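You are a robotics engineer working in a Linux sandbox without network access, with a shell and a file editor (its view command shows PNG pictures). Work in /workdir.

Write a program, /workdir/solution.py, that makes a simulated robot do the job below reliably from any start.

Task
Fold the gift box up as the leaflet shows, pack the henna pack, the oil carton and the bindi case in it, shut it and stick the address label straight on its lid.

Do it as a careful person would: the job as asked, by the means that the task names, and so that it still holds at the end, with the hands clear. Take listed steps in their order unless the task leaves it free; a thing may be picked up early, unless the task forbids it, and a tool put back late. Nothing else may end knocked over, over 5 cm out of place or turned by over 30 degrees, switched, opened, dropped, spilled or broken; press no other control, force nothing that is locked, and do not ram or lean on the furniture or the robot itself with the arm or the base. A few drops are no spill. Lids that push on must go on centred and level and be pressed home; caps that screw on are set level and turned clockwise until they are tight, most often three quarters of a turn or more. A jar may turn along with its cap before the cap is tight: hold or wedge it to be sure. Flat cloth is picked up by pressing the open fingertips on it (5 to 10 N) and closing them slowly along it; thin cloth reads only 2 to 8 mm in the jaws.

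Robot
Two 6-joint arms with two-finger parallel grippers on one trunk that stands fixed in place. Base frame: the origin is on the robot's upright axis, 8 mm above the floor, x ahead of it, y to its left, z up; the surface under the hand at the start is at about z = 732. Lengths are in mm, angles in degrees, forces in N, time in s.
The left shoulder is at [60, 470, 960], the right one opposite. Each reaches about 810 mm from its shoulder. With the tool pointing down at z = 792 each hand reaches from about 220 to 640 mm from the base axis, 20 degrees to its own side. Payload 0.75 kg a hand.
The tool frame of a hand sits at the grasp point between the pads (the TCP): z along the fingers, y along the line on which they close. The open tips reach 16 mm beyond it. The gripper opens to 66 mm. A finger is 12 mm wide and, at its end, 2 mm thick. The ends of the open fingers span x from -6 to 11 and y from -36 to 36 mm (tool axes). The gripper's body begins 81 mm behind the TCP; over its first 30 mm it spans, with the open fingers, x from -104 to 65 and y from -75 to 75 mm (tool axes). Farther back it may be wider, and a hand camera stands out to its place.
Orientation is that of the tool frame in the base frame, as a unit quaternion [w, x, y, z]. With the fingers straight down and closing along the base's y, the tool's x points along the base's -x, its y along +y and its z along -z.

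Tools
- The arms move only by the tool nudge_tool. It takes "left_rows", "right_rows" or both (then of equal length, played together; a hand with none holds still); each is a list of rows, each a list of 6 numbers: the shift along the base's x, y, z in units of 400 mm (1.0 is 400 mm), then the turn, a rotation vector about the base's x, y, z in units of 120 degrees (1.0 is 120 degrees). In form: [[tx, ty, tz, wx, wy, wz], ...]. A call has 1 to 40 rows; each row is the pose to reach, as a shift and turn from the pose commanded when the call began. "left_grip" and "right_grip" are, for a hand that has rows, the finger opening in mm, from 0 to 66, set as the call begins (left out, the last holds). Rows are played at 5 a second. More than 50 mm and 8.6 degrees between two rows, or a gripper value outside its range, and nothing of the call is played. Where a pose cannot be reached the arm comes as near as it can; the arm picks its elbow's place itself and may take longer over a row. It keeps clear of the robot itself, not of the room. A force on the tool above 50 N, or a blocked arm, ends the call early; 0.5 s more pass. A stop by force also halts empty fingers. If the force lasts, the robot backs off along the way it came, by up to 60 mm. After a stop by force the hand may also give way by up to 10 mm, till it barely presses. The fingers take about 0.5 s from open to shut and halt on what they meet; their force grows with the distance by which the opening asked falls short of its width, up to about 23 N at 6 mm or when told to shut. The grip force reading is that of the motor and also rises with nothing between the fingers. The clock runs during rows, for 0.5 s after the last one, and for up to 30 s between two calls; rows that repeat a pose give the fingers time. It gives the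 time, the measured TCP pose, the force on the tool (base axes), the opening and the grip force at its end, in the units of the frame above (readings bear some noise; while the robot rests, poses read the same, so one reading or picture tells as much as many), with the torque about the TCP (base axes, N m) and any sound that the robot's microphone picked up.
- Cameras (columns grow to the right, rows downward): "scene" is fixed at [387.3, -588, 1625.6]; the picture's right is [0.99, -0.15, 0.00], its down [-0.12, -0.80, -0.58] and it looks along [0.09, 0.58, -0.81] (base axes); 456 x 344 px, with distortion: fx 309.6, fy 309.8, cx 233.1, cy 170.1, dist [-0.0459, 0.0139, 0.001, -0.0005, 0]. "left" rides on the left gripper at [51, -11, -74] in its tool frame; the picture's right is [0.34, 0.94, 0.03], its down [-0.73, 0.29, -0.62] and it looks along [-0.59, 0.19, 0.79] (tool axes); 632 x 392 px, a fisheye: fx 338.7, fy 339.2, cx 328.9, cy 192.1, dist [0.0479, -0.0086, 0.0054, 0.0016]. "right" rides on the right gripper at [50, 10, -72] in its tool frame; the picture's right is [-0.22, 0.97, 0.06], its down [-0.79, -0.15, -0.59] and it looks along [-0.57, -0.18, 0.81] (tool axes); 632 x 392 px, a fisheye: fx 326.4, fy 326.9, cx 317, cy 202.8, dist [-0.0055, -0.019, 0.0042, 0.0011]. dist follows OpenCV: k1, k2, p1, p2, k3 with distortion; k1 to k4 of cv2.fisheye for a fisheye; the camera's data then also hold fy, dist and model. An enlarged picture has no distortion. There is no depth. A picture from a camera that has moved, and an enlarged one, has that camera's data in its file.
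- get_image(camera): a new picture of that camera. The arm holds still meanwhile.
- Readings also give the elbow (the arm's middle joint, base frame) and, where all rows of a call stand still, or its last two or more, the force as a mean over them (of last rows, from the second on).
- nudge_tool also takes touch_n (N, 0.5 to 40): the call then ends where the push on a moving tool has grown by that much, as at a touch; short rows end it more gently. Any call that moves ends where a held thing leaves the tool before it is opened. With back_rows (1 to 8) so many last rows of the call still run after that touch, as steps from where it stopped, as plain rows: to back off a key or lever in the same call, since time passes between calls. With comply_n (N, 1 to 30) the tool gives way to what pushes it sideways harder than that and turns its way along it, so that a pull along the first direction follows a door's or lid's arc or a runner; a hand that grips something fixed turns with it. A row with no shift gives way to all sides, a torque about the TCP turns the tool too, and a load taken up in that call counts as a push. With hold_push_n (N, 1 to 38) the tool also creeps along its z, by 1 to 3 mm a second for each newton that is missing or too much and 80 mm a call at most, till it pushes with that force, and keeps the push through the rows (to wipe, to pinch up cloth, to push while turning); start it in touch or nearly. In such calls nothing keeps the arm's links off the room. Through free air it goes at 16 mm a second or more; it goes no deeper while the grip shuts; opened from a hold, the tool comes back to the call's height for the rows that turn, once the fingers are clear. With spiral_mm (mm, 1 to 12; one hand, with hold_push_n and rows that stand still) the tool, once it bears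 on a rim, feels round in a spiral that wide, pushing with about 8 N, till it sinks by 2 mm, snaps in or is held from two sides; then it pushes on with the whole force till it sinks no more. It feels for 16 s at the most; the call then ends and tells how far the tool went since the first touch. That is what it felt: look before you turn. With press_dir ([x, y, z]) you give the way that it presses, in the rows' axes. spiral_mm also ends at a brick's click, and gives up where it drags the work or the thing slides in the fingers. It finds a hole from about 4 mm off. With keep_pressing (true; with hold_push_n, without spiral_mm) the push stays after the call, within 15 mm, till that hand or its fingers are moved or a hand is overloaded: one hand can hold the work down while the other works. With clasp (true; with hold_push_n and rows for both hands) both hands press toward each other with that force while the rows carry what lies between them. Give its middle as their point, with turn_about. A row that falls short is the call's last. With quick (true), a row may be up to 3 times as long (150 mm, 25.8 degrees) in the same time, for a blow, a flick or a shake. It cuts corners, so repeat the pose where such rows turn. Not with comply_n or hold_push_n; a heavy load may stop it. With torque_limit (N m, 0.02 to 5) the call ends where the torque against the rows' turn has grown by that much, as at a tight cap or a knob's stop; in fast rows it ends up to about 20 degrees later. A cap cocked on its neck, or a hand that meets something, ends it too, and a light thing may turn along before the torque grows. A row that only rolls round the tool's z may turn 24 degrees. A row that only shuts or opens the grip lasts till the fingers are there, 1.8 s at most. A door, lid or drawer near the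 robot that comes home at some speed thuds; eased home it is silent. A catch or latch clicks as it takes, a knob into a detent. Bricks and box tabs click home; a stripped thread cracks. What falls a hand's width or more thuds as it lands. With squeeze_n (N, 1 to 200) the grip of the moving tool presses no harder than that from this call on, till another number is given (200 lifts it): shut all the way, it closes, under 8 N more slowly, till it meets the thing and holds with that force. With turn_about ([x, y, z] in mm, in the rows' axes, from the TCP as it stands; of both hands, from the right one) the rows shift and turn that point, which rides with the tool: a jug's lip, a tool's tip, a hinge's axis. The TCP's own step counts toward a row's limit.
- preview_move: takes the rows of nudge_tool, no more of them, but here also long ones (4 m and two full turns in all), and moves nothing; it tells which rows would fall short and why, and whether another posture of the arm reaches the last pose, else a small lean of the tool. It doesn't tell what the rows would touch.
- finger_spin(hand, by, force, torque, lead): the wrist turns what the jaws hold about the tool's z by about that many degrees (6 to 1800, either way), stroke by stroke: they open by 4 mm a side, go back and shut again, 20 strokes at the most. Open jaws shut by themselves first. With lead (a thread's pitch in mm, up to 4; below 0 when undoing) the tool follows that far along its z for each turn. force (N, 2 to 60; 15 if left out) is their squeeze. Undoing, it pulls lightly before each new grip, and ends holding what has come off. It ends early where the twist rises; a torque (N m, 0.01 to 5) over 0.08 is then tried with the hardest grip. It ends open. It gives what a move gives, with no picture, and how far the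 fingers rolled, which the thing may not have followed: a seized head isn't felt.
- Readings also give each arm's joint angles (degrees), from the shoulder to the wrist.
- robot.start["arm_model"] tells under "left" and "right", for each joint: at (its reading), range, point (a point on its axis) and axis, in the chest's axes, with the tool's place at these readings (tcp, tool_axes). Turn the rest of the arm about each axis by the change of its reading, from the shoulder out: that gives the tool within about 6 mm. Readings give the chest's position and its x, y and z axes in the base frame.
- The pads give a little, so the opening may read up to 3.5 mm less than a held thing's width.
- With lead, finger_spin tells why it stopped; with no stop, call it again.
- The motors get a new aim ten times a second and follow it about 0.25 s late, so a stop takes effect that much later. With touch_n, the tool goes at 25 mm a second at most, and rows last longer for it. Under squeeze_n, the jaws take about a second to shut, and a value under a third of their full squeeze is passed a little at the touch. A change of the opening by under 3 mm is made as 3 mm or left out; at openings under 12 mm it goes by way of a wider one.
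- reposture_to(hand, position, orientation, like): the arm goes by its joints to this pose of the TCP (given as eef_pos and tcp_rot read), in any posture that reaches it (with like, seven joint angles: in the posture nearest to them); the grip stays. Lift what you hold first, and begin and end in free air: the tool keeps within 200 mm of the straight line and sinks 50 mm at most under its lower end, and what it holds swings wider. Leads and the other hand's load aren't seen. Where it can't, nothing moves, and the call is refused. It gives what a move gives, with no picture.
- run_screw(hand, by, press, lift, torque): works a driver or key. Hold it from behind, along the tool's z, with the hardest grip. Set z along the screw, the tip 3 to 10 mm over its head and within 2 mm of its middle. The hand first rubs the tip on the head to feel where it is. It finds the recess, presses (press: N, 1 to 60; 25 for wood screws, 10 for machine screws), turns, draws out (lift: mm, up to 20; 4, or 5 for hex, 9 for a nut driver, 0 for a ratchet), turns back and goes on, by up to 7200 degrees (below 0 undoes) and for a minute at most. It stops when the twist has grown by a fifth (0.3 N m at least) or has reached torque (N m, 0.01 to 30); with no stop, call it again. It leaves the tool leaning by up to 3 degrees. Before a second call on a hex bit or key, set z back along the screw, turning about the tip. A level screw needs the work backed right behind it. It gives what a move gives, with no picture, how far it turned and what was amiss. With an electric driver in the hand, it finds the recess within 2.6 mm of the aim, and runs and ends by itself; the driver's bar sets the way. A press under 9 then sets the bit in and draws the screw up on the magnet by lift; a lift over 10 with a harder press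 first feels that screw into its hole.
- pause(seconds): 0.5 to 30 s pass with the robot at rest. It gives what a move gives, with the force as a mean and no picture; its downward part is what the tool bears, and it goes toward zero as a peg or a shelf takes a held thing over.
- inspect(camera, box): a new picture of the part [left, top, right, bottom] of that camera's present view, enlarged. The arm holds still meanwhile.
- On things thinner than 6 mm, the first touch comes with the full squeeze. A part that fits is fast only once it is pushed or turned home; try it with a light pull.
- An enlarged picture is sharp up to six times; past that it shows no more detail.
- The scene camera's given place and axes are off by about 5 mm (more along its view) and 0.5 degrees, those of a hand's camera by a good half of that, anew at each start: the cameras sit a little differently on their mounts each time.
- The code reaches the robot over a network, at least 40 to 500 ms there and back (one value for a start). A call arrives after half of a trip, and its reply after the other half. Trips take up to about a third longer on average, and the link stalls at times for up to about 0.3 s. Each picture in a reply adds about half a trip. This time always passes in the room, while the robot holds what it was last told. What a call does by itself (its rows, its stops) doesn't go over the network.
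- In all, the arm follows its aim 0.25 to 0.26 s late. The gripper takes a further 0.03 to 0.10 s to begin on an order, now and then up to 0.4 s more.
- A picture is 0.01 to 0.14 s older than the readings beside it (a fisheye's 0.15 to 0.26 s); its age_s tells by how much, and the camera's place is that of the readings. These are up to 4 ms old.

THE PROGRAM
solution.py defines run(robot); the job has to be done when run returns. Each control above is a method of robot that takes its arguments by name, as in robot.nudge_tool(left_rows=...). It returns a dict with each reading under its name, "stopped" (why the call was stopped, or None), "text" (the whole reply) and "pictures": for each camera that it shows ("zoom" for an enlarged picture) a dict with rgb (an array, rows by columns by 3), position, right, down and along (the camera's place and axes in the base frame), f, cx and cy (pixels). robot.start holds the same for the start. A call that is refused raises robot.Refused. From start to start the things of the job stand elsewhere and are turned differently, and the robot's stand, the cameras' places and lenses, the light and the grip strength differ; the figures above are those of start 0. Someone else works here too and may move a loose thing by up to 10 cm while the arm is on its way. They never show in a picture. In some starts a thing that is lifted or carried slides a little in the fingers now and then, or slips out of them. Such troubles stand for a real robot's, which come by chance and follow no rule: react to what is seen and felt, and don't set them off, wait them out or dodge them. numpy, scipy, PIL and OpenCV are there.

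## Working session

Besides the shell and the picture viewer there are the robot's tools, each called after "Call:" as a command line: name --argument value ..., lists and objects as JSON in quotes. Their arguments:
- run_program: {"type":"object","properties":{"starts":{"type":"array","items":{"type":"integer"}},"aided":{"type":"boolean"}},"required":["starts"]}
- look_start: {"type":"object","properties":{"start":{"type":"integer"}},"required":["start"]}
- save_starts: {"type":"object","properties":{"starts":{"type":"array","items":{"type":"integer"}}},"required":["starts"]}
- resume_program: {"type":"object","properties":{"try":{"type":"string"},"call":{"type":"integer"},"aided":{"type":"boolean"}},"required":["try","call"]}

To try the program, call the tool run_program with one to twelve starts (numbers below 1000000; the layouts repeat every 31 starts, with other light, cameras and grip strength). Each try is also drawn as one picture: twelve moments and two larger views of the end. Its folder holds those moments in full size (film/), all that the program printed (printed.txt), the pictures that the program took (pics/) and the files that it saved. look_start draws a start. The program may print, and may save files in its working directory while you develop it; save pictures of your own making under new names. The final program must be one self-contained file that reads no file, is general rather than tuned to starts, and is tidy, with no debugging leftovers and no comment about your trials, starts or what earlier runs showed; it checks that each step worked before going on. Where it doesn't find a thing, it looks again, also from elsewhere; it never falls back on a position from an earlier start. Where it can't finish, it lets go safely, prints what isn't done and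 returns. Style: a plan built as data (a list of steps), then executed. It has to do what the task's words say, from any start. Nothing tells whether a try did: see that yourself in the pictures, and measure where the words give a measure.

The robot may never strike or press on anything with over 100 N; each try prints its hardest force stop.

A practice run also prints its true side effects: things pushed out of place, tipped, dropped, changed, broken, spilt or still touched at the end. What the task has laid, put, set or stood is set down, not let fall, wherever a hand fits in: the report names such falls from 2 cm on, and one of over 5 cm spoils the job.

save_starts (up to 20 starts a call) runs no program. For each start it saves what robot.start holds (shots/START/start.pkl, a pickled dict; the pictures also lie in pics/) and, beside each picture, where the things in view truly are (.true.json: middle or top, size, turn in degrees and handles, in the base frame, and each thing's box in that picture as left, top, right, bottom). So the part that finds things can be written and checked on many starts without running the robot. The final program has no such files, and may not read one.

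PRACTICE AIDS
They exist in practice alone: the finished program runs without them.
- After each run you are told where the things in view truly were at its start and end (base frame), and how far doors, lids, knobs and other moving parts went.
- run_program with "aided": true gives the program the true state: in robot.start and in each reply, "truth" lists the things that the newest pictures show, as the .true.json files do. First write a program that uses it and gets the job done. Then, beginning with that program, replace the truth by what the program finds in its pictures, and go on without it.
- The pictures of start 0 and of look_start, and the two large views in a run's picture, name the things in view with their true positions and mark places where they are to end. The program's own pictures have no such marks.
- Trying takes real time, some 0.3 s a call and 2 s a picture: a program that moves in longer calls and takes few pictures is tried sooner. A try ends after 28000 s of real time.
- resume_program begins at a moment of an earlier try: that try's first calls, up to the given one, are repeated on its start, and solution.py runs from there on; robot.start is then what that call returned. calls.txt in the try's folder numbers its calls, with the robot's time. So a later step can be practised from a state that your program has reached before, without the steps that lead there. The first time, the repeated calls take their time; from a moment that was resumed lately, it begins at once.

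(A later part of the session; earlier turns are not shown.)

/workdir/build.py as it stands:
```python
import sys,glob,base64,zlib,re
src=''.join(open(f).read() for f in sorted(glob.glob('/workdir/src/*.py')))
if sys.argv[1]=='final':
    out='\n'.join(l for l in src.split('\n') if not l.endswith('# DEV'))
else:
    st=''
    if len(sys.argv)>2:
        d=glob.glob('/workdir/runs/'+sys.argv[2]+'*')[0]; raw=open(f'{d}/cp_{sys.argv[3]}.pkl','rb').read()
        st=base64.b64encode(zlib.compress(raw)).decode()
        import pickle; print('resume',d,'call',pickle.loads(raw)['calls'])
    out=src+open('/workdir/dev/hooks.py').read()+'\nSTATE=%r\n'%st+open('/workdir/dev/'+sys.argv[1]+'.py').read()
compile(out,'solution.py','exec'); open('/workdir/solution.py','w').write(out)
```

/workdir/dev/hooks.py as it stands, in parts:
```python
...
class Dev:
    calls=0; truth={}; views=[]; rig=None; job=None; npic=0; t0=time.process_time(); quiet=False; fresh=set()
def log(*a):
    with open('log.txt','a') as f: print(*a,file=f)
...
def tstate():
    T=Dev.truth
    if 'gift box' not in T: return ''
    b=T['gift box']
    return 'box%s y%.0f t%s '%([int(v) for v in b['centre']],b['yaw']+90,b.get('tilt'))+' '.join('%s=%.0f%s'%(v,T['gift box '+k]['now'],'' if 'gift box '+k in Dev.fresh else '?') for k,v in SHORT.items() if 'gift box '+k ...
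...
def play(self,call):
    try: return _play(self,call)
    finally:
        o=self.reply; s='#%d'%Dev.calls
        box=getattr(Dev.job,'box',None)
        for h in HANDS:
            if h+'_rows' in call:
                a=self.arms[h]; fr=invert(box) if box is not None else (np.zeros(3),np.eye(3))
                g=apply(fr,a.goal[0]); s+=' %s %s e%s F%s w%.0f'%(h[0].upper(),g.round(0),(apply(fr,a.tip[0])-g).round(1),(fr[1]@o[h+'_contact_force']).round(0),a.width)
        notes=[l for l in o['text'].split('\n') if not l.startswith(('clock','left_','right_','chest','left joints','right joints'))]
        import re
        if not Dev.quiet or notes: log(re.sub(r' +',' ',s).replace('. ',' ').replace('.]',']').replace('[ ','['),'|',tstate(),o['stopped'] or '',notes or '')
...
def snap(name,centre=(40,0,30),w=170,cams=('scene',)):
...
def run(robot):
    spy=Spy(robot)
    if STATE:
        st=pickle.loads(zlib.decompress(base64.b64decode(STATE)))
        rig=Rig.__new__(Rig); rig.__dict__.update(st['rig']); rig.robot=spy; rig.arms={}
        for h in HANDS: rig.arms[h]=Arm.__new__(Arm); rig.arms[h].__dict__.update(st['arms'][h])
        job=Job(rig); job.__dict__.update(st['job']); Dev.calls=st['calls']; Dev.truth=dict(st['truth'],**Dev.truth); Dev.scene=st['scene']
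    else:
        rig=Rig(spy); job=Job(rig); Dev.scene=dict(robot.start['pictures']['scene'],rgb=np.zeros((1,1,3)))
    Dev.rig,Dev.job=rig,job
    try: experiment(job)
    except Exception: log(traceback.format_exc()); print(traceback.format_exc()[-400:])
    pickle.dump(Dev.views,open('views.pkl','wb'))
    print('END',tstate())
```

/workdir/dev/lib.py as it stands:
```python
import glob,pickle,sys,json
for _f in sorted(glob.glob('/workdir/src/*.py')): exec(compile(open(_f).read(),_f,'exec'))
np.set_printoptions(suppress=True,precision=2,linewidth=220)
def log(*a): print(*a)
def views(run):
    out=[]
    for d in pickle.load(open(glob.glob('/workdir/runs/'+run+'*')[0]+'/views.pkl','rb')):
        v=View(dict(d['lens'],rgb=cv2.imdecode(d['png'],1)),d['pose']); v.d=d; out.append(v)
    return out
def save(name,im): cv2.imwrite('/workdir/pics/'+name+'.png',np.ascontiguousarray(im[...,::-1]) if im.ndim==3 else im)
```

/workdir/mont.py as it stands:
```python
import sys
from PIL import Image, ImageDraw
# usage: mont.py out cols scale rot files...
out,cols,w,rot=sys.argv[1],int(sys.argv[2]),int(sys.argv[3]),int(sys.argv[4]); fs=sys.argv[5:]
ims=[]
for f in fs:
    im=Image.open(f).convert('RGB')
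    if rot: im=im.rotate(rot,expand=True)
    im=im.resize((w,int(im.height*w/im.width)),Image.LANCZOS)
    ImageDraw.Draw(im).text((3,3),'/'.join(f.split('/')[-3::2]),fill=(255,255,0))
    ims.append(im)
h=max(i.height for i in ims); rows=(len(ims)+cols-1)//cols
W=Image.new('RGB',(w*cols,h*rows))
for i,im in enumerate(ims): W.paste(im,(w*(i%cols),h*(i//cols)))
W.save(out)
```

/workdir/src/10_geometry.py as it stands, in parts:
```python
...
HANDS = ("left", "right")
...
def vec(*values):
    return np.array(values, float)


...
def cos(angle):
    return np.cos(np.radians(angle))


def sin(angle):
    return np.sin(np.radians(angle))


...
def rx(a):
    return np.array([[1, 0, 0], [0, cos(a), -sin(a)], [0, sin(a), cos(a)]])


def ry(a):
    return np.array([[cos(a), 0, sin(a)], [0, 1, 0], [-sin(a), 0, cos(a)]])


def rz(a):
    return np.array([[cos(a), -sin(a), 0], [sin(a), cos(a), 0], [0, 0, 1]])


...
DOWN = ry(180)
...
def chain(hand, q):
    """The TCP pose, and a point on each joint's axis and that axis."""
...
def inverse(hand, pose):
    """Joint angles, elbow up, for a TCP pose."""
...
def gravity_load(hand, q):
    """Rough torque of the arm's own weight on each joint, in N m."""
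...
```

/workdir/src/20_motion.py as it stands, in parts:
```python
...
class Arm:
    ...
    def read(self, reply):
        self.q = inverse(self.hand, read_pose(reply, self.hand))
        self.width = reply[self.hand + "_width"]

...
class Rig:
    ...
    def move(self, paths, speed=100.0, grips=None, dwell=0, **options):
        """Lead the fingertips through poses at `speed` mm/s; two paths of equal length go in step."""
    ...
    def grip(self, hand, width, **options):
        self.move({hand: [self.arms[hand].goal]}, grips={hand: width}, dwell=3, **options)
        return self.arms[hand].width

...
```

View /workdir/pics/m.png

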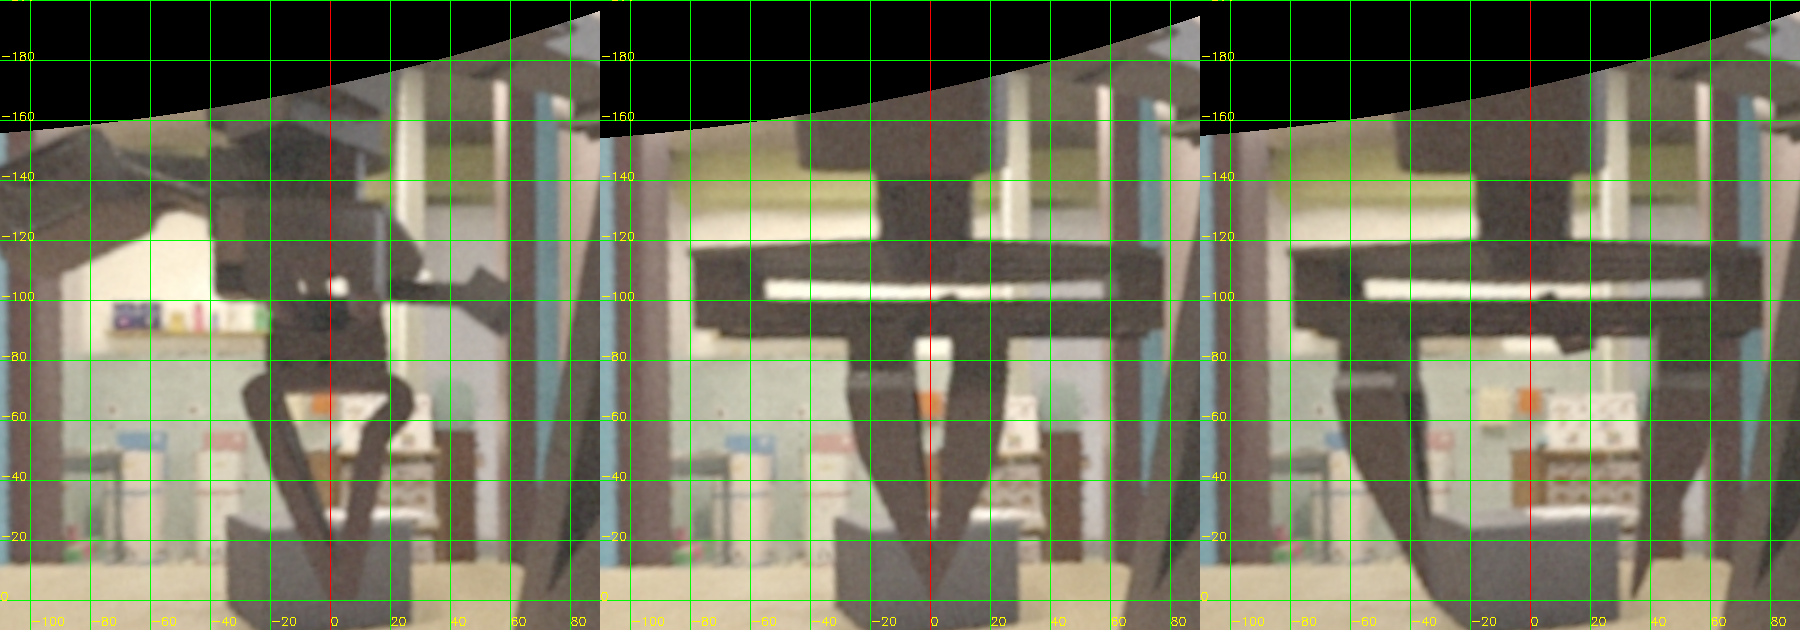

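Call:
resume_program --try "006_start1" --call 45 --aided true

```text
start 1: the program ran to its end; ended at 94 s after 7 calls; force stops 1, the hardest at 50 N; side effects: bk box is still touched; picture: runs/007_start1/film.png
truly, at the start (base frame, mm): gift box middle [384.0, 35.0, 745.0], turned -93.0 degrees; henna pack middle [612.0, 349.0, 759.0], turned 135.0 degrees; gift box inside top [388.0, 34.0, 746.0], turned -93.0 degrees; oil carton middle [575.0, 295.0, 761.0], turned 101.0 degrees; bindi case middle [511.0, 272.0, 759.0], turned 57.0 degrees; address label middle [411.0, -401.0, 818.0], turned -70.0 degrees; gift box left inner wall middle [394.0, 208.0, 745.0], turned to -0.0 degrees (shut 90.0, open 0.0); gift box left wall top middle [392.0, 179.0, 745.0], turned to -0.0 degrees (shut 90.0, open 0.0); gift box left outer wall middle [390.0, 149.0, 745.0], turned to -0.0 degrees (shut 90.0, open 0.0); gift box left front ear middle [313.0, 146.0, 745.0], turned to -0.0 degrees (shut 90.0, open 0.0); gift box right front ear middle [301.0, -68.0, 745.0], turned to -0.0 degrees (shut 90.0, open 0.0); gift box left back ear middle [466.0, 137.0, 745.0], turned to 0.0 degrees (shut 90.0, open 0.0); gift box right outer wall middle [377.0, -80.0, 745.0], turned to -0.0 degrees (shut 90.0, open 0.0); gift box right wall top middle [376.0, -110.0, 745.0], turned to -0.0 degrees (shut 90.0, open 0.0); gift box front wall middle [306.0, 39.0, 745.0], turned to 0.0 degrees (shut 90.0, open 0.0); gift box right inner wall middle [374.0, -139.0, 745.0], turned to -0.0 degrees (shut 90.0, open 0.0)
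truly, at the end (base frame, mm): gift box middle [386.0, 31.0, 745.0], turned -93.0 degrees; henna pack middle [612.0, 349.0, 759.0], turned 135.0 degrees; gift box inside top [390.0, 30.0, 746.0], turned -93.0 degrees; oil carton middle [575.0, 295.0, 761.0], turned 101.0 degrees; bindi case middle [511.0, 272.0, 759.0], turned 57.0 degrees; address label middle [411.0, -401.0, 818.0], turned -70.0 degrees; gift box right inner wall middle [377.0, -143.0, 745.0], turned to -0.0 degrees (shut 90.0, open 0.0); gift box left outer wall middle [393.0, 145.0, 745.0], turned to 0.0 degrees (shut 90.0, open 0.0); gift box right wall top middle [379.0, -114.0, 745.0], turned to -0.0 degrees (shut 90.0, open 0.0); gift box left wall top middle [394.0, 175.0, 745.0], turned to -0.0 degrees (shut 90.0, open 0.0); gift box left front ear middle [316.0, 142.0, 745.0], turned to 0.0 degrees (shut 90.0, open 0.0); gift box left back ear middle [469.0, 134.0, 745.0], turned to 0.0 degrees (shut 90.0, open 0.0); gift box front wall middle [309.0, 35.0, 745.0], turned to 0.0 degrees (shut 90.0, open 0.0); gift box back wall middle [464.0, 26.0, 745.0], turned to 0.0 degrees (shut 90.0, open 0.0); gift box right outer wall middle [380.0, -84.0, 745.0], turned to 0.1 degrees (shut 90.0, open 0.0); gift box left inner wall middle [396.0, 204.0, 745.0], turned to -0.0 degrees (shut 90.0, open 0.0)
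truly, parts that move: gift box left inner wall turns from 90 (shut) to 0 (open) degrees: -0 at the start, -0 to -0 on the way, -0 at the end; gift box left wall top turns from 90 (shut) to 0 (open) degrees: -0 at the start, -0 to -0 on the way, -0 at the end; gift box left outer wall turns from 90 (shut) to 0 (open) degrees: -0 at the start, -0 to -0 on the way, 0 at the end; gift box left front ear turns from 90 (shut) to 0 (open) degrees: -0 at the start, -0 to -0 on the way, 0 at the end; gift box right front ear turns from 90 (shut) to 0 (open) degrees: -0 at the start, -0 to -0 on the way, -0 at the end; gift box left back ear turns from 90 (shut) to 0 (open) degrees: 0 at the start, 0 to 0 on the way, 0 at the end; gift box right outer wall turns from 90 (shut) to 0 (open) degrees: -0 at the start, -0 to 0.1 on the way, 0.1 at the end; gift box right wall top turns from 90 (shut) to 0 (open) degrees: -0 at the start, -0 to -0 on the way, -0 at the end
                        ^^^^^^^^^^^^^^^^^^^^
  File "solution.py", line 261, in move
    heard += self.play(dict(call, **options))
             ~~~~~~~~~^^^^^^^^^^^^^^^^^^^^^^^
  File "solution.py", line 570, in play
    try: return _play(self,call)
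                ~~~~~^^^^^^^^^^^
  File "solution.py", line 270, in play
    raise Failed("a move ended early")
<run_path>.Failed: a move ended early

END box[386, 31, 745] y-3 t0
```

```bash
cd /workdir; cat > L <<'E'
#!/bin/bash
# show log of the latest (or given) run and montage its snaps
cd /workdir; D=$(ls -d runs/${1}* | tail -1); echo $D; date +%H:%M
grep -v '^  File\|^    ' $D/log.txt | tail -${2:-60} | cut -c1-${3:-260}
ls $D/s[0-9]*.png >/dev/null 2>&1 && python3 mont.py pics/m.png ${COLS:-4} ${W:-440} 0 $(ls $D/s[0-9]*.png | tail -${N:-16})
E
chmod +x L; ./L
```

```text
runs/007_start1
08:24
#46 L [-0 50 60] e[-0.7 1.3 -1.1] F[-2 2 2] w0 R [25 -215 40] e[-0.2 -1.3 -1.9] F[-4 -2 2] w0 | box[384, 35, 745] y-3 t0   
#47 L [-0 50 -3] e[2.7 -4 12 ] F[-12 13 24] w0 R [25 -215 -1] e[0.7 -0.6 1.9] F[-5 -7 11] w0 | box[386, 31, 745] y-3 t0   
  snap 1 a box[386, 31, 745] y-3 t0 
#49 R [25 -205 -1] e[1 -10.5 1.6] F[-17 -21 24] w0 | box[386, 31, 745] y-3 t0   
#50 R [25 -200 -1] e[1.1 -15.4 1.7] F[-21 -27 28] w0 | box[386, 31, 745] y-3 t0   
#51 R [25 -197 -1] e[1.2 -18.5 1.7] F[-22 -30 30] w0 | box[386, 31, 745] y-3 t0   
#52 R [25 -194 -1] e[1.9 -18.4 4.9] F[1 -1 1] w0 | box[386, 31, 745] y-3 t0  stopped in row 1 (right hand): the force on the tool passed its limit at 50 N (the readings are from after the stop); the commanded pose is now the measured one ['stops so far: 1, the
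Traceback (most recent call last):
<run_path>.Failed: a move ended early
```

```bash
cd /workdir
cat > dev/e2.py <<'E'
def experiment(job):
    rig=job.rig
    RL=rz(-70)@ry(-35)@DOWN
    RR=rx(20)@DOWN
    f=RR@vec(2.5,-33,0)
    def R(y,z): return [(vec(25,y,z)-f,RR)]
    job.move(left=[((0,50,60),RL)],right=R(-203,30),grips={'right':66,'left':0})
    job.move(30,left=[((0,50,3),RL)],right=R(-203,5))
    log('f',f)
    for y,z in ((-203,2),(-203,0),(-203,-1),(-201,1),(-199,1),(-197,1),(-195,1.5)): job.move(15,right=R(y,z))
    snap('b',(0,-120,20),cams=['scene','right'])
    for y,z in ((-195,4),(-195,7),(-194,12),(-193,18),(-191,25),(-188,32),(-184,40)): job.move(15,right=R(y,z))
    snap('c',(0,-120,20),cams=['scene','right'])
    for y,z in ((-205,40),(-205,8)): job.move(30,right=R(y,z))
    snap('d',(0,-120,20),cams=['scene','right'])
E
python3 build.py e2 006 cal
```

```text
resume /workdir/runs/006_start1 call 45
```

Call:
resume_program --try "006_start1" --call 45 --aided true

```text
start 1: the program ran to its end; ended at 111 s after 24 calls; force stops 0; side effects: bk box is still touched; picture: runs/008_start1/film.png
truly, at the start (base frame, mm): gift box middle [384.0, 35.0, 745.0], turned -93.0 degrees; henna pack middle [612.0, 349.0, 759.0], turned 135.0 degrees; gift box inside top [388.0, 34.0, 746.0], turned -93.0 degrees; oil carton middle [575.0, 295.0, 761.0], turned 101.0 degrees; bindi case middle [511.0, 272.0, 759.0], turned 57.0 degrees; address label middle [411.0, -401.0, 818.0], turned -70.0 degrees; gift box left inner wall middle [394.0, 208.0, 745.0], turned to -0.0 degrees (shut 90.0, open 0.0); gift box left wall top middle [392.0, 179.0, 745.0], turned to -0.0 degrees (shut 90.0, open 0.0); gift box left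 outer wall middle [390.0, 149.0, 745.0], turned to -0.0 degrees (shut 90.0, open 0.0); gift box left front ear middle [313.0, 146.0, 745.0], turned to -0.0 degrees (shut 90.0, open 0.0); gift box right front ear middle [301.0, -68.0, 745.0], turned to -0.0 degrees (shut 90.0, open 0.0); gift box left back ear middle [466.0, 137.0, 745.0], turned to 0.0 degrees (shut 90.0, open 0.0); gift box right outer wall middle [377.0, -80.0, 745.0], turned to -0.0 degrees (shut 90.0, open 0.0); gift box right wall top middle [376.0, -110.0, 745.0], turned to -0.0 degrees (shut 90.0, open 0.0); gift box front wall middle [306.0, 39.0, 745.0], turned to 0.0 degrees (shut 90.0, open 0.0); gift box right inner wall middle [374.0, -139.0, 745.0], turned to -0.0 degrees (shut 90.0, open 0.0)
truly, at the end (base frame, mm): gift box middle [386.0, 32.0, 745.0], turned -93.0 degrees; henna pack middle [612.0, 349.0, 759.0], turned 135.0 degrees; gift box inside top [390.0, 32.0, 746.0], turned -93.0 degrees; oil carton middle [575.0, 295.0, 761.0], turned 101.0 degrees; bindi case middle [511.0, 272.0, 759.0], turned 57.0 degrees; address label middle [411.0, -401.0, 818.0], turned -70.0 degrees; gift box right inner wall middle [378.0, -142.0, 745.0], turned to -0.2 degrees (shut 90.0, open 0.0); gift box right wall top middle [380.0, -113.0, 745.0], turned to -0.3 degrees (shut 90.0, open 0.0); gift box left outer wall middle [392.0, 147.0, 745.0], turned to 0.0 degrees (shut 90.0, open 0.0); gift box right outer wall middle [381.0, -83.0, 745.0], turned to 0.3 degrees (shut 90.0, open 0.0); gift box left wall top middle [393.0, 177.0, 745.0], turned to -0.0 degrees (shut 90.0, open 0.0); gift box left front ear middle [315.0, 142.0, 745.0], turned to 0.0 degrees (shut 90.0, open 0.0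); gift box right back ear middle [458.0, -79.0, 745.0], turned to 0.0 degrees (shut 90.0, open 0.0); gift box left back ear middle [468.0, 136.0, 745.0], turned to 0.0 degrees (shut 90.0, open 0.0); gift box front wall middle [309.0, 35.0, 745.0], turned to 0.0 degrees (shut 90.0, open 0.0); gift box back wall middle [464.0, 28.0, 745.0], turned to 0.0 degrees (shut 90.0, open 0.0)
truly, parts that move: gift box left inner wall turns from 90 (shut) to 0 (open) degrees: -0 at the start, -0 to -0 on the way, -0 at the end; gift box left wall top turns from 90 (shut) to 0 (open) degrees: -0 at the start, -0 to -0 on the way, -0 at the end; gift box left outer wall turns from 90 (shut) to 0 (open) degrees: -0 at the start, -0 to -0 on the way, 0 at the end; gift box left front ear turns from 90 (shut) to 0 (open) degrees: -0 at the start, -0 to -0 on the way, 0 at the end; gift box right front ear turns from 90 (shut) to 0 (open) degrees: -0 at the start, -0 to -0 on the way, -0 at the end; gift box left back ear turns from 90 (shut) to 0 (open) degrees: 0 at the start, 0 to 0 on the way, 0 at the end; gift box right outer wall turns from 90 (shut) to 0 (open) degrees: -0 at the start, -0 to 8.3 on the way, 0.3 at the end; gift box right wall top turns from 90 (shut) to 0 (open) degrees: -0 at the start, -0.3 to 12.2 on the way, -0.3 at the end
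END box[386, 32, 745] y-3 t0
```

```bash
cd /workdir; COLS=3 W=560 ./L
```

```text
runs/008_start1
08:26
#46 L [-0 50 60] e[-1 1.1 -1.2] F[-2 2 2] w0 R [27 -172 41] e[-0.6 -0.3 -1.2] F[-4 -3 2] w66 | box[384, 35, 745] y-3 t0   
#47 L [-0 50 3] e[1.5 -2.3 6.1] F[-7 8 14] w0 R [27 -172 16] e[-0.3 -0.4 -2.1] F[0 0 2] w66 | box[385, 32, 745] y-3 t0   
f [ -2.5  -31.01 -11.29]
#48 R [27 -172 13] e[-1.4 -1.3 -1.5] F[-2 -3 6] w66 | box[385, 32, 745] y-3 t0   
#49 R [27 -172 11] e[-1.2 -1.3 0.5] F[-1 -3 8] w66 | box[385, 32, 745] y-3 t0   
#50 R [27 -172 10] e[-1.2 -1.3 1.5] F[-2 -4 9] w66 | box[385, 32, 745] y-3 t0   
#51 R [27 -170 12] e[1.3 0.1 1.9] F[-3 -3 0] w66 | box[385, 32, 745] y-3 t0   
#52 R [27 -168 12] e[0.8 -1.4 -0.1] F[-4 -5 4] w66 | box[385, 32, 745] y-3 t0   
#53 R [27 -166 12] e[0.9 -3.3 -0.2] F[-6 -7 6] w66 | box[385, 32, 745] y-3 t0   
#54 R [27 -164 13] e[1 -5.3 -0.9] F[-8 -9 8] w66 | box[385, 32, 745] y-3 t0   
  snap 2 b box[385, 32, 745] y-3 t0 
#57 R [27 -164 15] e[1.4 -5.1 -3.1] F[-2 -3 -3] w66 | box[385, 32, 745] y-3 t0   
#58 R [27 -164 18] e[1.2 -5.2 -3.5] F[-1 -4 -4] w66 | box[385, 32, 745] y-3 t0 Ro=2  
#59 R [27 -163 23] e[1.3 -6 -3.4] F[-1 -4 -4] w66 | box[385, 32, 745] y-3 t0 Ro=3 Rt=2 Ri=1  
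#60 R [27 -162 29] e[1.6 -6.1 -3.1] F[-1 -2 -3] w66 | box[385, 32, 745] y-3 t0 Ro=5 Rt=3 Ri=3  
#61 R [27 -160 36] e[1.8 -6.8 -3.1] F[-1 -4 -4] w66 | box[386, 32, 745] y-3 t0 Ro=6 Rt=6 Ri=5  
#62 R [27 -157 43] e[3.2 -7.6 -3.7] F[-1 -5 -2] w66 | box[386, 32, 745] y-3 t0 Ro=7 Rt=8 Ri=8  
#63 R [27 -153 51] e[3.3 -8 -3.3] F[-2 -5 -2] w66 | box[386, 32, 745] y-3 t0 Ro=8 Rt=12 Ri=11  
  snap 4 c box[386, 32, 745] y-3 t0 Ro=8 Rt=12 Ri=11
#66 R [27 -174 51] e[0.5 0.4 -0.5] F[4 4 -1] w66 | box[386, 32, 745] y-3 t0   
#67 R [27 -174 19] e[0.3 -0.2 -0.8] F[1 0 2] w66 | box[386, 32, 745] y-3 t0   
  snap 6 d box[386, 32, 745] y-3 t0 
```

```bash
cd /workdir; python3 - <<'E'
s=open('dev/hooks.py').read()
s=s.replace("        o=self.reply; s='#%d'%Dev.calls\n","        o=self.reply; s='#%d'%Dev.calls\n        Dev.rec.append(dict(call=Dev.calls,o={k:v for k,v in o.items() if k!='pictures'},arms={h:dict(q=a.q,aim=a.aim,cmd=a.command,heading=a.heading,sag=a.sag,friction=a.friction,tip=a.tip,goal=a.goal) for h,a in self.arms.items()},hands=[h for h in HANDS if h+'_rows' in call],box=getattr(Dev.job,'box',None)))\n")
s=s.replace("calls=0;","calls=0; rec=[];").replace("    print('END'","    pickle.dump(Dev.rec,open('rec.pkl','wb'))\n    print('END'")
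open('dev/hooks.py','w').write(s)
E
cat > dev/e2.py <<'E'
def experiment(job):
    rig=job.rig
    RL=rz(-90)@ry(-40)@DOWN
    def R(x,z,tilt):
        RR=ry(-tilt)@rz(90)@DOWN
        f=RR@vec(2.5,33,0)
        return [(vec(x,-50,z)-f,RR)]
    job.move(left=[((30,70,60),RL)],right=R(-108,30,20),grips={'right':66,'left':0})
    job.move(30,left=[((30,70,13),RL)],right=R(-108,5,20))
    job.move(10,left=[((30,70,6),RL)],right=R(-108,1,20))
    for y,z in ((-105,1.5),(-102,1.5),(-100,2),(-100,6),(-99,12),(-97,18),(-94,25),(-88,30),(-80,30)): job.move(15,right=R(y,z,20))
    snap('b',(0,0,20),cams=['scene','right'])
    def A(a,r=38): return R(-51.6-r*cos(a)-2*sin(a),1.5+r*sin(a),min(20,100-a))
    for a in (50,70,90,110,130):
        job.move(30,right=sum([A(b) for b in range(40,a+1,10)],[]))
        job.move(60,right=sum([A(b) for b in range(a-10,a-31,-10)],[]))
        job.move(60,right=sum([A(b) for b in range(a-30,max(9,a-81),-10)],[]))
        rig.robot.pause(seconds=10); log('paused',tstate())
    snap('d',(0,0,20),cams=['scene','right'])
    job.move(30,right=sum([A(b) for b in range(40,131,10)],[]))
    rig.robot.pause(seconds=20); log('paused',tstate())
    job.move(60,right=sum([A(b) for b in range(120,49,-10)],[]))
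    for z in (3,0,-3,-6): job.move(10,left=[((30,70,z),RL)])
E
python3 build.py e2 006 cal
```

```text
resume /workdir/runs/006_start1 call 45
```

Call:
resume_program --try "006_start1" --call 45 --aided true

```text
start 1: the program ran to its end; ended at 173 s after 30 calls; force stops 0; side effects: bk box is still touched; picture: runs/009_start1/film.png
truly, at the start (base frame, mm): gift box middle [384.0, 35.0, 745.0], turned -93.0 degrees; henna pack middle [612.0, 349.0, 759.0], turned 135.0 degrees; gift box inside top [388.0, 34.0, 746.0], turned -93.0 degrees; oil carton middle [575.0, 295.0, 761.0], turned 101.0 degrees; bindi case middle [511.0, 272.0, 759.0], turned 57.0 degrees; address label middle [411.0, -401.0, 818.0], turned -70.0 degrees; gift box left inner wall middle [394.0, 208.0, 745.0], turned to -0.0 degrees (shut 90.0, open 0.0); gift box left wall top middle [392.0, 179.0, 745.0], turned to -0.0 degrees (shut 90.0, open 0.0); gift box left outer wall middle [390.0, 149.0, 745.0], turned to -0.0 degrees (shut 90.0, open 0.0); gift box left front ear middle [313.0, 146.0, 745.0], turned to -0.0 degrees (shut 90.0, open 0.0); gift box right front ear middle [301.0, -68.0, 745.0], turned to -0.0 degrees (shut 90.0, open 0.0); gift box left back ear middle [466.0, 137.0, 745.0], turned to 0.0 degrees (shut 90.0, open 0.0); gift box right outer wall middle [377.0, -80.0, 745.0], turned to -0.0 degrees (shut 90.0, open 0.0); gift box right wall top middle [376.0, -110.0, 745.0], turned to -0.0 degrees (shut 90.0, open 0.0); gift box front wall middle [306.0, 39.0, 745.0], turned to 0.0 degrees (shut 90.0, open 0.0); gift box right inner wall middle [374.0, -139.0, 745.0], turned to -0.0 degrees (shut 90.0, open 0.0)
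truly, at the end (base frame, mm): gift box middle [391.0, 37.0, 745.0], turned -93.0 degrees; henna pack middle [612.0, 349.0, 759.0], turned 135.0 degrees; gift box inside top [395.0, 37.0, 746.0], turned -93.0 degrees; oil carton middle [575.0, 295.0, 761.0], turned 101.0 degrees; bindi case middle [511.0, 272.0, 759.0], turned 57.0 degrees; address label middle [411.0, -401.0, 818.0], turned -70.0 degrees; gift box left outer wall middle [397.0, 152.0, 745.0], turned to 0.0 degrees (shut 90.0, open 0.0); gift box left back ear middle [473.0, 140.0, 745.0], turned to 0.0 degrees (shut 90.0, open 0.0); gift box front wall middle [313.0, 42.0, 745.0], turned to 0.0 degrees (shut 90.0, open 0.0); gift box right front ear middle [308.0, -65.0, 745.0], turned to 0.0 degrees (shut 90.0, open 0.0); gift box left wall top middle [399.0, 182.0, 745.0], turned to -0.0 degrees (shut 90.0, open 0.0); gift box back wall middle [469.0, 33.0, 745.0], turned to 0.0 degrees (shut 90.0, open 0.0); gift box left inner wall middle [401.0, 211.0, 745.0], turned to -0.0 degrees (shut 90.0, open 0.0); gift box right outer wall middle [384.0, -77.0, 745.0], turned to -0.0 degrees (shut 90.0, open 0.0); gift box left front ear middle [320.0, 149.0, 745.0], turned to 0.0 degrees (shut 90.0, open 0.0); gift box right wall top middle [382.0, -107.0, 745.0], turned to 0.0 degrees (shut 90.0, open 0.0)
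truly, parts that move: gift box left inner wall turns from 90 (shut) to 0 (open) degrees: -0 at the start, -0 to -0 on the way, -0 at the end; gift box left wall top turns from 90 (shut) to 0 (open) degrees: -0 at the start, -0 to -0 on the way, -0 at the end; gift box left outer wall turns from 90 (shut) to 0 (open) degrees: -0 at the start, -0 to -0 on the way, 0 at the end; gift box left front ear turns from 90 (shut) to 0 (open) degrees: -0 at the start, -0 to -0 on the way, 0 at the end; gift box right front ear turns from 90 (shut) to 0 (open) degrees: -0 at the start, -0 to -0 on the way, 0 at the end; gift box left back ear turns from 90 (shut) to 0 (open) degrees: 0 at the start, 0 to 0 on the way, 0 at the end; gift box right outer wall turns from 90 (shut) to 0 (open) degrees: -0 at the start, -0 to -0 on the way, -0 at the end; gift box right wall top turns from 90 (shut) to 0 (open) degrees: -0 at the start, -0 to -0 on the way, 0 at the end
path in paths.items()},
           ~~~~~~~~~~~~~^^^^^^^^^^^^^^^^^^^^^^^^^^^^^^^^^^^^^^^^^^^^^^^^^^^^^^^^^^^^^^^^^^^^^^^^^^^^^^^^^^^^^^^^^^^^
                         speed, grips, dwell)
                         ^^^^^^^^^^^^^^^^^^^^
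  File "solution.py", line 256, in move
    raise Failed(f"the {hand} hand cannot reach along its path")
<run_path>.Failed: the right hand cannot reach along its path

END box[391, 37, 745] y-3 t0
```

```bash
cd /workdir; COLS=3 W=560 ./L
```

```text
runs/009_start1
08:29
#46 L [30 70 60] e[-0.8 0.7 -0.9] F[-3 2 1] w0 R [-77 -48 41] e[-0.5 -0.4 -0.3] F[-3 -5 1] w66 | box[384, 35, 745] y-3 t0   
#47 L [30 70 13] e[-0 -0.8 0.2] F[-4 2 3] w0 R [-77 -48 16] e[-0.5 -0.5 -0.6] F[-1 1 2] w66 | box[384, 35, 745] y-3 t0   
#48 L [30 70 6] e[0.5 -1.7 4.1] F[-6 5 8] w0 R [-77 -48 12] e[-0.5 -0.5 -0.2] F[0 1 2] w66 | box[384, 34, 745] y-3 t0   
#49 R [-74 -48 13] e[-0.1 -0.4 -0.9] F[-2 -5 1] w66 | box[384, 34, 745] y-3 t0   
#50 R [-71 -48 13] e[-2.1 1.4 0 ] F[-4 -6 1] w66 | box[384, 34, 745] y-3 t0   
#51 R [-69 -48 13] e[-3.3 1.7 0 ] F[-3 -5 2] w66 | box[385, 33, 745] y-3 t0   
#52 R [-69 -48 17] e[0.3 1.8 1 ] F[0 1 -3] w66 | box[385, 33, 745] y-3 t0   
#53 R [-68 -48 23] e[0.4 2 1 ] F[0 1 -4] w66 | box[385, 33, 745] y-3 t0   
#54 R [-66 -48 29] e[-0.5 0.5 -0.5] F[-1 0 -2] w66 | box[385, 33, 745] y-3 t0   
#55 R [-63 -48 36] e[-0.3 0.7 -0.5] F[-1 -1 -3] w66 | box[385, 33, 745] y-3 t0   
#56 R [-57 -48 41] e[-0.5 0.2 -0.3] F[-0 -0 -4] w66 | box[385, 33, 745] y-3 t0   
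#57 R [-49 -48 41] e[-0.1 -0.1 -0.4] F[-3 -6 0] w66 | box[385, 33, 745] y-3 t0   
  snap 2 b box[385, 33, 745] y-3 t0 
#60 R [-47 -48 42] e[-0.7 1.3 0.7] F[-1 -1 -2] w66 | box[385, 33, 745] y-3 t0   
#61 R [-57 -48 26] e[1.1 0.2 0 ] F[1 2 2] w66 | box[385, 33, 745] y-3 t0   
#62 R [-58 -48 19] e[1 -0 0.4] F[1 1 3] w66 | box[385, 33, 745] y-3 t0   
paused box[385, 33, 745] y-3 t0 
#64 R [-35 -48 48] e[-0.5 -0.3 -2.9] F[-1 -0 -1] w66 | box[385, 33, 745] y-3 t0   
#65 R [-51 -48 37] e[1 0.5 0.3] F[1 1 1] w66 | box[385, 33, 745] y-3 t0   
#66 R [-58 -48 19] e[1.3 -0.6 0.3] F[1 1 2] w66 | box[385, 33, 745] y-3 t0   
paused box[385, 33, 745] y-3 t0 
#68 R [-21 -48 45] e[1.1 0.2 0.4] F[-3 -6 0] w66 | box[385, 33, 745] y-3 t0   
#69 R [-41 -48 46] e[1.7 -0.3 -0.5] F[4 6 -2] w66 | box[385, 33, 745] y-3 t0   
#70 R [-58 -48 19] e[1.6 0.3 0.5] F[1 1 2] w66 | box[385, 33, 745] y-3 t0   
paused box[385, 33, 745] y-3 t0 
#72 R [-8 -48 31] e[-7.1 6.8 8 ] F[-12 -14 6] w66 | box[390, 38, 745] y-3 t0   
#73 R [-29 -48 50] e[-0.9 1.1 -1.2] F[3 7 -3] w66 | box[391, 38, 745] y-3 t0   
#74 R [-54 -48 32] e[1.2 -0.3 -0.2] F[1 1 1] w66 | box[391, 38, 745] y-3 t0   
paused box[391, 37, 745] y-3 t0 
Traceback (most recent call last):
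<run_path>.Failed: the right hand cannot reach along its path
```

```bash
cd /workdir; sed -i 's/print(traceback.format_exc()\[-400:\])/print(traceback.format_exc()[-120:])/' dev/hooks.py; cat > dev/e2.py <<'E'
def experiment(job):
    rig=job.rig
    rig.grip('right',0)
    for p,RR in (((120,-200),rx(30)@rz(0)@DOWN),((-120,-170),rz(40)@DOWN),((200,-130),rz(50)@ry(-40)@rz(90)@DOWN)):
        job.move(right=[((*p,100),RR),((*p,10),RR)])
        for d in ((0,0,0),(0,0,-4),(0,0,-8),(4,0,-8),(-4,0,-8),(0,4,-8),(0,-4,-8),(0,-4,-12),(0,0,0)): job.move(20,right=[(vec(*p,0)+d,RR)],dwell=3)
        job.move(right=[((*p,100),RR)])
    RL=rz(-90)@ry(-40)@DOWN
    def R(x,z,tilt):
        RR=ry(-tilt)@rz(90)@ry(-15)@DOWN
        f=RR@vec(10,33,0)
        return [(vec(x,-50,z)-f,RR)]
    job.move(left=[((30,70,60),RL)],right=R(-108,30,10),grips={'right':66,'left':0})
    job.move(30,left=[((30,70,13),RL)],right=R(-108,5,10))
    job.move(10,left=[((30,70,6),RL)],right=R(-108,1,10))
    for y,z in ((-104,.3),(-101,.3),(-99,0.3),(-99,4),(-99,8),(-99,12),(-97,18),(-94,25),(-88,30),(-80,30)): job.move(15,right=R(y,z,10))
    snap('b',(0,0,20),cams=['scene','right'])
    def A(a,r=38): return R(-51.6-r*cos(a)-2*sin(a),1.5+r*sin(a),max(-5,min(20,100-a)))
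    for a in (50,70,90,110,130):
        job.move(30,right=sum([A(b) for b in range(40,a+1,10)],[]))
        job.move(60,right=sum([A(b) for b in range(a-10,a-31,-10)],[]))
        job.move(60,right=sum([A(b) for b in range(a-30,max(9,a-81),-10)],[]))
        rig.robot.pause(seconds=10); log('paused',tstate())
    snap('d',(0,0,20),cams=['scene','right'])
    job.move(30,right=sum([A(b) for b in range(40,131,10)],[]))
    rig.robot.pause(seconds=20); log('paused',tstate())
    job.move(60,right=sum([A(b) for b in range(120,49,-10)],[]))
E
python3 build.py e2 006 cal
```

```text
resume /workdir/runs/006_start1 call 45
```

Call:
resume_program --try "006_start1" --call 45 --aided true

```text
start 1: the program ran to its end; ended at 295 s after 74 calls; force stops 0; side effects: bk box is still touched; picture: runs/010_start1/film.png
truly, at the start (base frame, mm): gift box middle [384.0, 35.0, 745.0], turned -93.0 degrees; henna pack middle [612.0, 349.0, 759.0], turned 135.0 degrees; gift box inside top [388.0, 34.0, 746.0], turned -93.0 degrees; oil carton middle [575.0, 295.0, 761.0], turned 101.0 degrees; bindi case middle [511.0, 272.0, 759.0], turned 57.0 degrees; address label middle [411.0, -401.0, 818.0], turned -70.0 degrees; gift box left inner wall middle [394.0, 208.0, 745.0], turned to -0.0 degrees (shut 90.0, open 0.0); gift box left wall top middle [392.0, 179.0, 745.0], turned to -0.0 degrees (shut 90.0, open 0.0); gift box left outer wall middle [390.0, 149.0, 745.0], turned to -0.0 degrees (shut 90.0, open 0.0); gift box left front ear middle [313.0, 146.0, 745.0], turned to -0.0 degrees (shut 90.0, open 0.0); gift box right front ear middle [301.0, -68.0, 745.0], turned to -0.0 degrees (shut 90.0, open 0.0); gift box left back ear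 middle [466.0, 137.0, 745.0], turned to 0.0 degrees (shut 90.0, open 0.0); gift box right outer wall middle [377.0, -80.0, 745.0], turned to -0.0 degrees (shut 90.0, open 0.0); gift box right wall top middle [376.0, -110.0, 745.0], turned to -0.0 degrees (shut 90.0, open 0.0); gift box front wall middle [306.0, 39.0, 745.0], turned to 0.0 degrees (shut 90.0, open 0.0); gift box right inner wall middle [374.0, -139.0, 745.0], turned to -0.0 degrees (shut 90.0, open 0.0)
truly, at the end (base frame, mm): gift box middle [386.0, 33.0, 745.0], turned -92.0 degrees; henna pack middle [612.0, 349.0, 759.0], turned 135.0 degrees; gift box inside top [390.0, 32.0, 746.0], turned -92.0 degrees; oil carton middle [575.0, 295.0, 761.0], turned 101.0 degrees; bindi case middle [511.0, 272.0, 759.0], turned 57.0 degrees; address label middle [411.0, -401.0, 818.0], turned -70.0 degrees; gift box left outer wall middle [391.0, 147.0, 745.0], turned to 0.0 degrees (shut 90.0, open 0.0); gift box left back ear middle [467.0, 137.0, 745.0], turned to 0.0 degrees (shut 90.0, open 0.0); gift box left wall top middle [392.0, 177.0, 745.0], turned to -0.0 degrees (shut 90.0, open 0.0); gift box front wall middle [309.0, 36.0, 745.0], turned to 0.6 degrees (shut 90.0, open 0.0); gift box right front ear middle [305.0, -71.0, 745.0], turned to -0.0 degrees (shut 90.0, open 0.0); gift box back wall middle [464.0, 29.0, 745.0], turned to 0.0 degrees (shut 90.0, open 0.0); gift box left inner wall middle [393.0, 206.0, 745.0], turned to -0.0 degrees (shut 90.0, open 0.0); gift box right outer wall middle [382.0, -82.0, 745.0], turned to -0.0 degrees (shut 90.0, open 0.0); gift box left front ear middle [314.0, 143.0, 745.0], turned to -0.0 degrees (shut 90.0, open 0.0); gift box left lid wing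 middle [545.0, 122.0, 745.0], turned to 0.0 degrees (shut 90.0, open 0.0)
truly, parts that move: gift box left inner wall turns from 90 (shut) to 0 (open) degrees: -0 at the start, -0 to -0 on the way, -0 at the end; gift box left wall top turns from 90 (shut) to 0 (open) degrees: -0 at the start, -0 to -0 on the way, -0 at the end; gift box left outer wall turns from 90 (shut) to 0 (open) degrees: -0 at the start, -0 to -0 on the way, 0 at the end; gift box left front ear turns from 90 (shut) to 0 (open) degrees: -0 at the start, -0 to -0 on the way, -0 at the end; gift box right front ear turns from 90 (shut) to 0 (open) degrees: -0 at the start, -0 to -0 on the way, -0 at the end; gift box left back ear turns from 90 (shut) to 0 (open) degrees: 0 at the start, 0 to 0 on the way, 0 at the end; gift box right outer wall turns from 90 (shut) to 0 (open) degrees: -0 at the start, -0 to -0 on the way, -0 at the end; gift box right wall top turns from 90 (shut) to 0 (open) degrees: -0 at the start, -0 to -0 on the way, 0 at the end
END box[386, 33, 745] y-2 t0
```

```bash
cd /workdir; COLS=3 W=560 ./L 0 40 150; cat > dev/t7.py <<'E'
exec(open('/workdir/dev/lib.py').read())
rec=pickle.load(open(sorted(glob.glob('runs/010*'))[0]+'/rec.pkl','rb'))[:34]
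h='right';E=[];T=[]
for r in rec:
    a=r['arms'][h];q=a['q']; (p,R),P,A=chain(h,q); o=r['o']
    F=vec(*o[h+'_contact_force']); J=np.c_[np.cross(A,p-P)/1000,A]
    if np.linalg.norm(F)<6: continue
    T.append(-J@np.r_[F,o[h+'_ft_torque']]); E.append(inverse(h,a['cmd'])-q-a['sag']*gravity_load(h,q))
    print(a['tip'][0]-a['goal'][0],F,o[h+'_ft_torque'],E[-1],T[-1])
E,T=np.array(E),np.array(T)
print((E*T).sum(0)/(T*T).sum(0),(E*E).sum(0)/(T*E).sum(0))
E
python3 dev/t7.py
```

```text
runs/010_start1
08:34
#78 R [200 -130 -0] e[2.1 0.6 1.7] F[2 1 -3] w0 | box[384, 35, 745] y-3 t0   
#79 R [200 -130 100] e[-0.3 -0.2 -0.9] F[0 -0 -3] w0 | box[384, 35, 745] y-3 t0   
#80 L [30 70 60] e[0.3 0.6 -0.6] F[-4 3 2] w0 R [-76 -40 38] e[-0.4 0.5 -0.4] F[-1 -6 2] w66 | box[384, 35, 745] y-3 t0   
#81 L [30 70 13] e[-0.5 -0.2 -0.2] F[-3 2 3] w0 R [-76 -40 13] e[0.5 -0.1 -0.5] F[2 1 3] w66 | box[384, 35, 745] y-3 t0   
#82 L [30 70 6] e[0.4 -1.2 3.8] F[-6 6 8] w0 R [-76 -40 9] e[0.3 -0.3 -0.6] F[1 1 2] w66 | box[384, 34, 745] y-3 t0   
#83 R [-72 -40 9] e[-0.7 0.1 -1.1] F[-3 -5 2] w66 | box[384, 34, 745] y-3 t0   
#84 R [-69 -40 9] e[-3.3 0.4 -1.1] F[-5 -6 2] w66 | box[384, 34, 745] y-3 t0   
#85 R [-67 -40 9] e[-5.3 0.5 -1.1] F[-5 -5 3] w66 | box[384, 34, 745] y-3 t0   
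#86 R [-67 -40 12] e[-3.4 0.1 -3 ] F[-1 0 -3] w66 | box[386, 33, 745] y-3 t0   
#87 R [-67 -40 16] e[1.1 1.2 -0.2] F[-1 1 -3] w66 | box[386, 33, 745] y-2 t0   
#88 R [-67 -40 20] e[0.9 0.9 -0.3] F[-0 -0 -3] w66 | box[386, 33, 745] y-2 t0   
#89 R [-65 -40 26] e[-0.3 0.7 -0.8] F[-0 -1 -4] w66 | box[386, 33, 745] y-2 t0   
#90 R [-62 -40 33] e[-0.2 -0.1 -0.4] F[-1 0 -4] w66 | box[386, 33, 745] y-2 t0   
#91 R [-56 -40 38] e[-0.3 0.8 0 ] F[-1 -0 -3] w66 | box[386, 33, 745] y-2 t0   
#92 R [-48 -40 38] e[0 0 -0.7] F[-4 -5 1] w66 | box[386, 33, 745] y-2 t0   
  snap 2 b box[386, 33, 745] y-2 t0 
#95 R [-47 -40 44] e[-0.2 1.2 0 ] F[-1 -1 -2] w66 | box[386, 33, 745] y-2 t0   
#96 R [-58 -40 28] e[0.8 0.1 -0.7] F[1 1 2] w66 | box[386, 33, 745] y-2 t0   
#97 R [-59 -40 22] e[1.2 -0.6 -0.6] F[1 1 2] w66 | box[386, 33, 745] y-2 t0   
paused box[386, 33, 745] y-2 t0 
#99 R [-36 -40 51] e[-1 0.7 -0.9] F[-1 -1 -2] w66 | box[386, 33, 745] y-2 t0   
#100 R [-52 -40 40] e[1.3 0.2 -0.8] F[0 1 1] w66 | box[386, 33, 745] y-2 t0   
#101 R [-59 -40 22] e[1.2 -0.4 -0.8] F[0 1 1] w66 | box[386, 33, 745] y-2 t0   
paused box[386, 33, 745] y-2 t0 
#103 R [-22 -40 48] e[0.4 0.5 -0.5] F[-3 -5 2] w66 | box[386, 33, 745] y-2 t0   
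#104 R [-42 -40 48] e[0.4 0.3 -0.5] F[2 5 -2] w66 | box[386, 33, 745] y-2 t0   
#105 R [-59 -40 22] e[0.4 -0.1 -0.2] F[1 1 2] w66 | box[386, 33, 745] y-2 t0   
paused box[386, 33, 745] y-2 t0 
#107 R [-7 -40 37] e[0.6 0.5 0.6] F[-4 -5 1] w66 | box[386, 33, 745] y-2 t0   
#108 R [-30 -40 53] e[-0.8 1.1 -1 ] F[4 7 -2] w66 | box[386, 33, 745] y-2 t0   
#109 R [-55 -40 34] e[0.4 -0.5 -1.1] F[1 1 2] w66 | box[386, 33, 745] y-2 t0   
paused box[386, 33, 745] y-2 t0 
#111 R [4 -40 30] e[0.1 0.9 -0.1] F[-5 -6 2] w66 | box[386, 33, 745] y-2 t0   
#112 R [-14 -40 42] e[-1.6 2.5 -1.4] F[4 7 -3] w66 | box[386, 33, 745] y-2 t0   
#113 R [-47 -40 44] e[0.5 -0.1 -0.1] F[1 1 0] w66 | box[386, 33, 745] y-2 t0   
paused box[386, 33, 745] y-2 t0 
  snap 4 d box[386, 33, 745] y-2 t0 
#117 R [4 -40 30] e[-0.1 0.1 0.1] F[-5 -6 1] w66 | box[386, 33, 745] y-2 t0   
paused box[386, 33, 745] y-2 t0 
#119 R [-47 -40 44] e[1.1 -0.1 -0.1] F[1 2 0] w66 | box[386, 33, 745] y-2 t0   
[ 0.2  -0.08  1.07] [-6.6 -4.9  5.6] [-0.07, 0.14, 0.02] [ 0.15  0.9  -0.34  0.71 -0.24 -0.6 ] [ 0.17  1.06 -1.76  0.31 -1.4  -0.05]
[ 0.43 -0.08  4.99] [-10.4  -8.4  13. ] [-0.07, 0.15, 0.05] [ 0.18  1.4  -0.45  0.85 -0.49 -0.6 ] [ 0.54  3.82 -1.71  0.31 -2.17 -0.03]
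[ 0.44 -0.03  8.94] [-13.5 -10.9  17.9] [-0.07, 0.13, 0.05] [ 0.29  1.86 -0.52  0.8  -0.95 -0.68] [ 0.71  5.55 -1.88  0.34 -2.76 -0.02]
[-3.5   0.18  8.88] [-18.  -11.6  18.2] [0.0, 0.04, 0.01] [-0.23  2.08 -1.1   0.17 -0.96  0.13] [-0.25  4.91 -3.35  0.41 -3.6  -0.01]
[ 0.39 -4.2   8.88] [-15.8 -13.5  19. ] [-0.05, 0.04, -0.08] [ 0.8   2.13 -1.24 -0.07 -0.56  0.3 ] [ 1.29  5.55 -2.71  0.53 -3.03 -0.09]
[ 0.72  3.84 12.95] [-13.6  -8.4  22.2] [0.0, 0.17, 0.08] [-0.37  2.19  0.01  0.01 -0.99 -0.52] [-0.42  7.92 -0.43 -0.25 -2.92 -0.01]
[ 0.6  -0.54  1.31] [-6.7 -4.   4.7] [-0.01, 0.07, 0.02] [-0.03  0.86 -0.33 -0.14 -0.6   0.16] [-0.39  1.24 -1.15  0.03 -0.78 -0.01]
[ 0.9  -0.42  5.13] [-13.8  -9.1  12.2] [-0.1, 0.1, -0.04] [ 0.03  1.29 -0.36  0.29 -1.   -0.32] [-0.29  4.02 -1.64  0.06 -1.31 -0.04]
[ 1.16 -0.42  8.97] [-21.9 -14.3  19.8] [-0.11, 0.1, -0.07] [ 0.09  1.78 -0.61  0.05 -1.11 -0.15] [-0.52  6.74 -2.35  0.07 -1.97 -0.05]
[-1.15  0.79  8.99] [-22.9 -14.1  20.5] [-0.08, -0.04, -0.09] [-0.22  2.01 -1.13 -0.31 -0.37  0.38] [-0.96  7.19 -2.17  0.06 -1.97 -0.02]
[ 6.98 -0.48  9.68] [ 7.3  4.1 -2.2] [0.06, 0.04, 0.0] [ 0.6  -0.17  0.95 -0.26 -0.04 -0.28] [ 0.53  0.35  2.14 -0.16  0.92 -0.05]
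[ 3.44 -4.25  9.3 ] [-21.  -16.6  18.1] [-0.05, -0.05, -0.05] [ 0.8   1.96 -1.05 -0.49 -0.17  0.85] [ 0.99  5.79 -2.89  0.24 -1.68  0.01]
[ 3.76  3.67 13.24] [-12.7  -7.6  15.5] [-0.01, -0.02, -0.04] [-0.15  1.82 -0.01 -1.14 -0.56  1.03] [-0.64  6.6   0.3  -0.09 -0.77 -0.02]
[0.51 0.31 0.35 0.88 0.29 2.63] [ 0.7   0.33  0.37  4.52  0.37 75.45]
```

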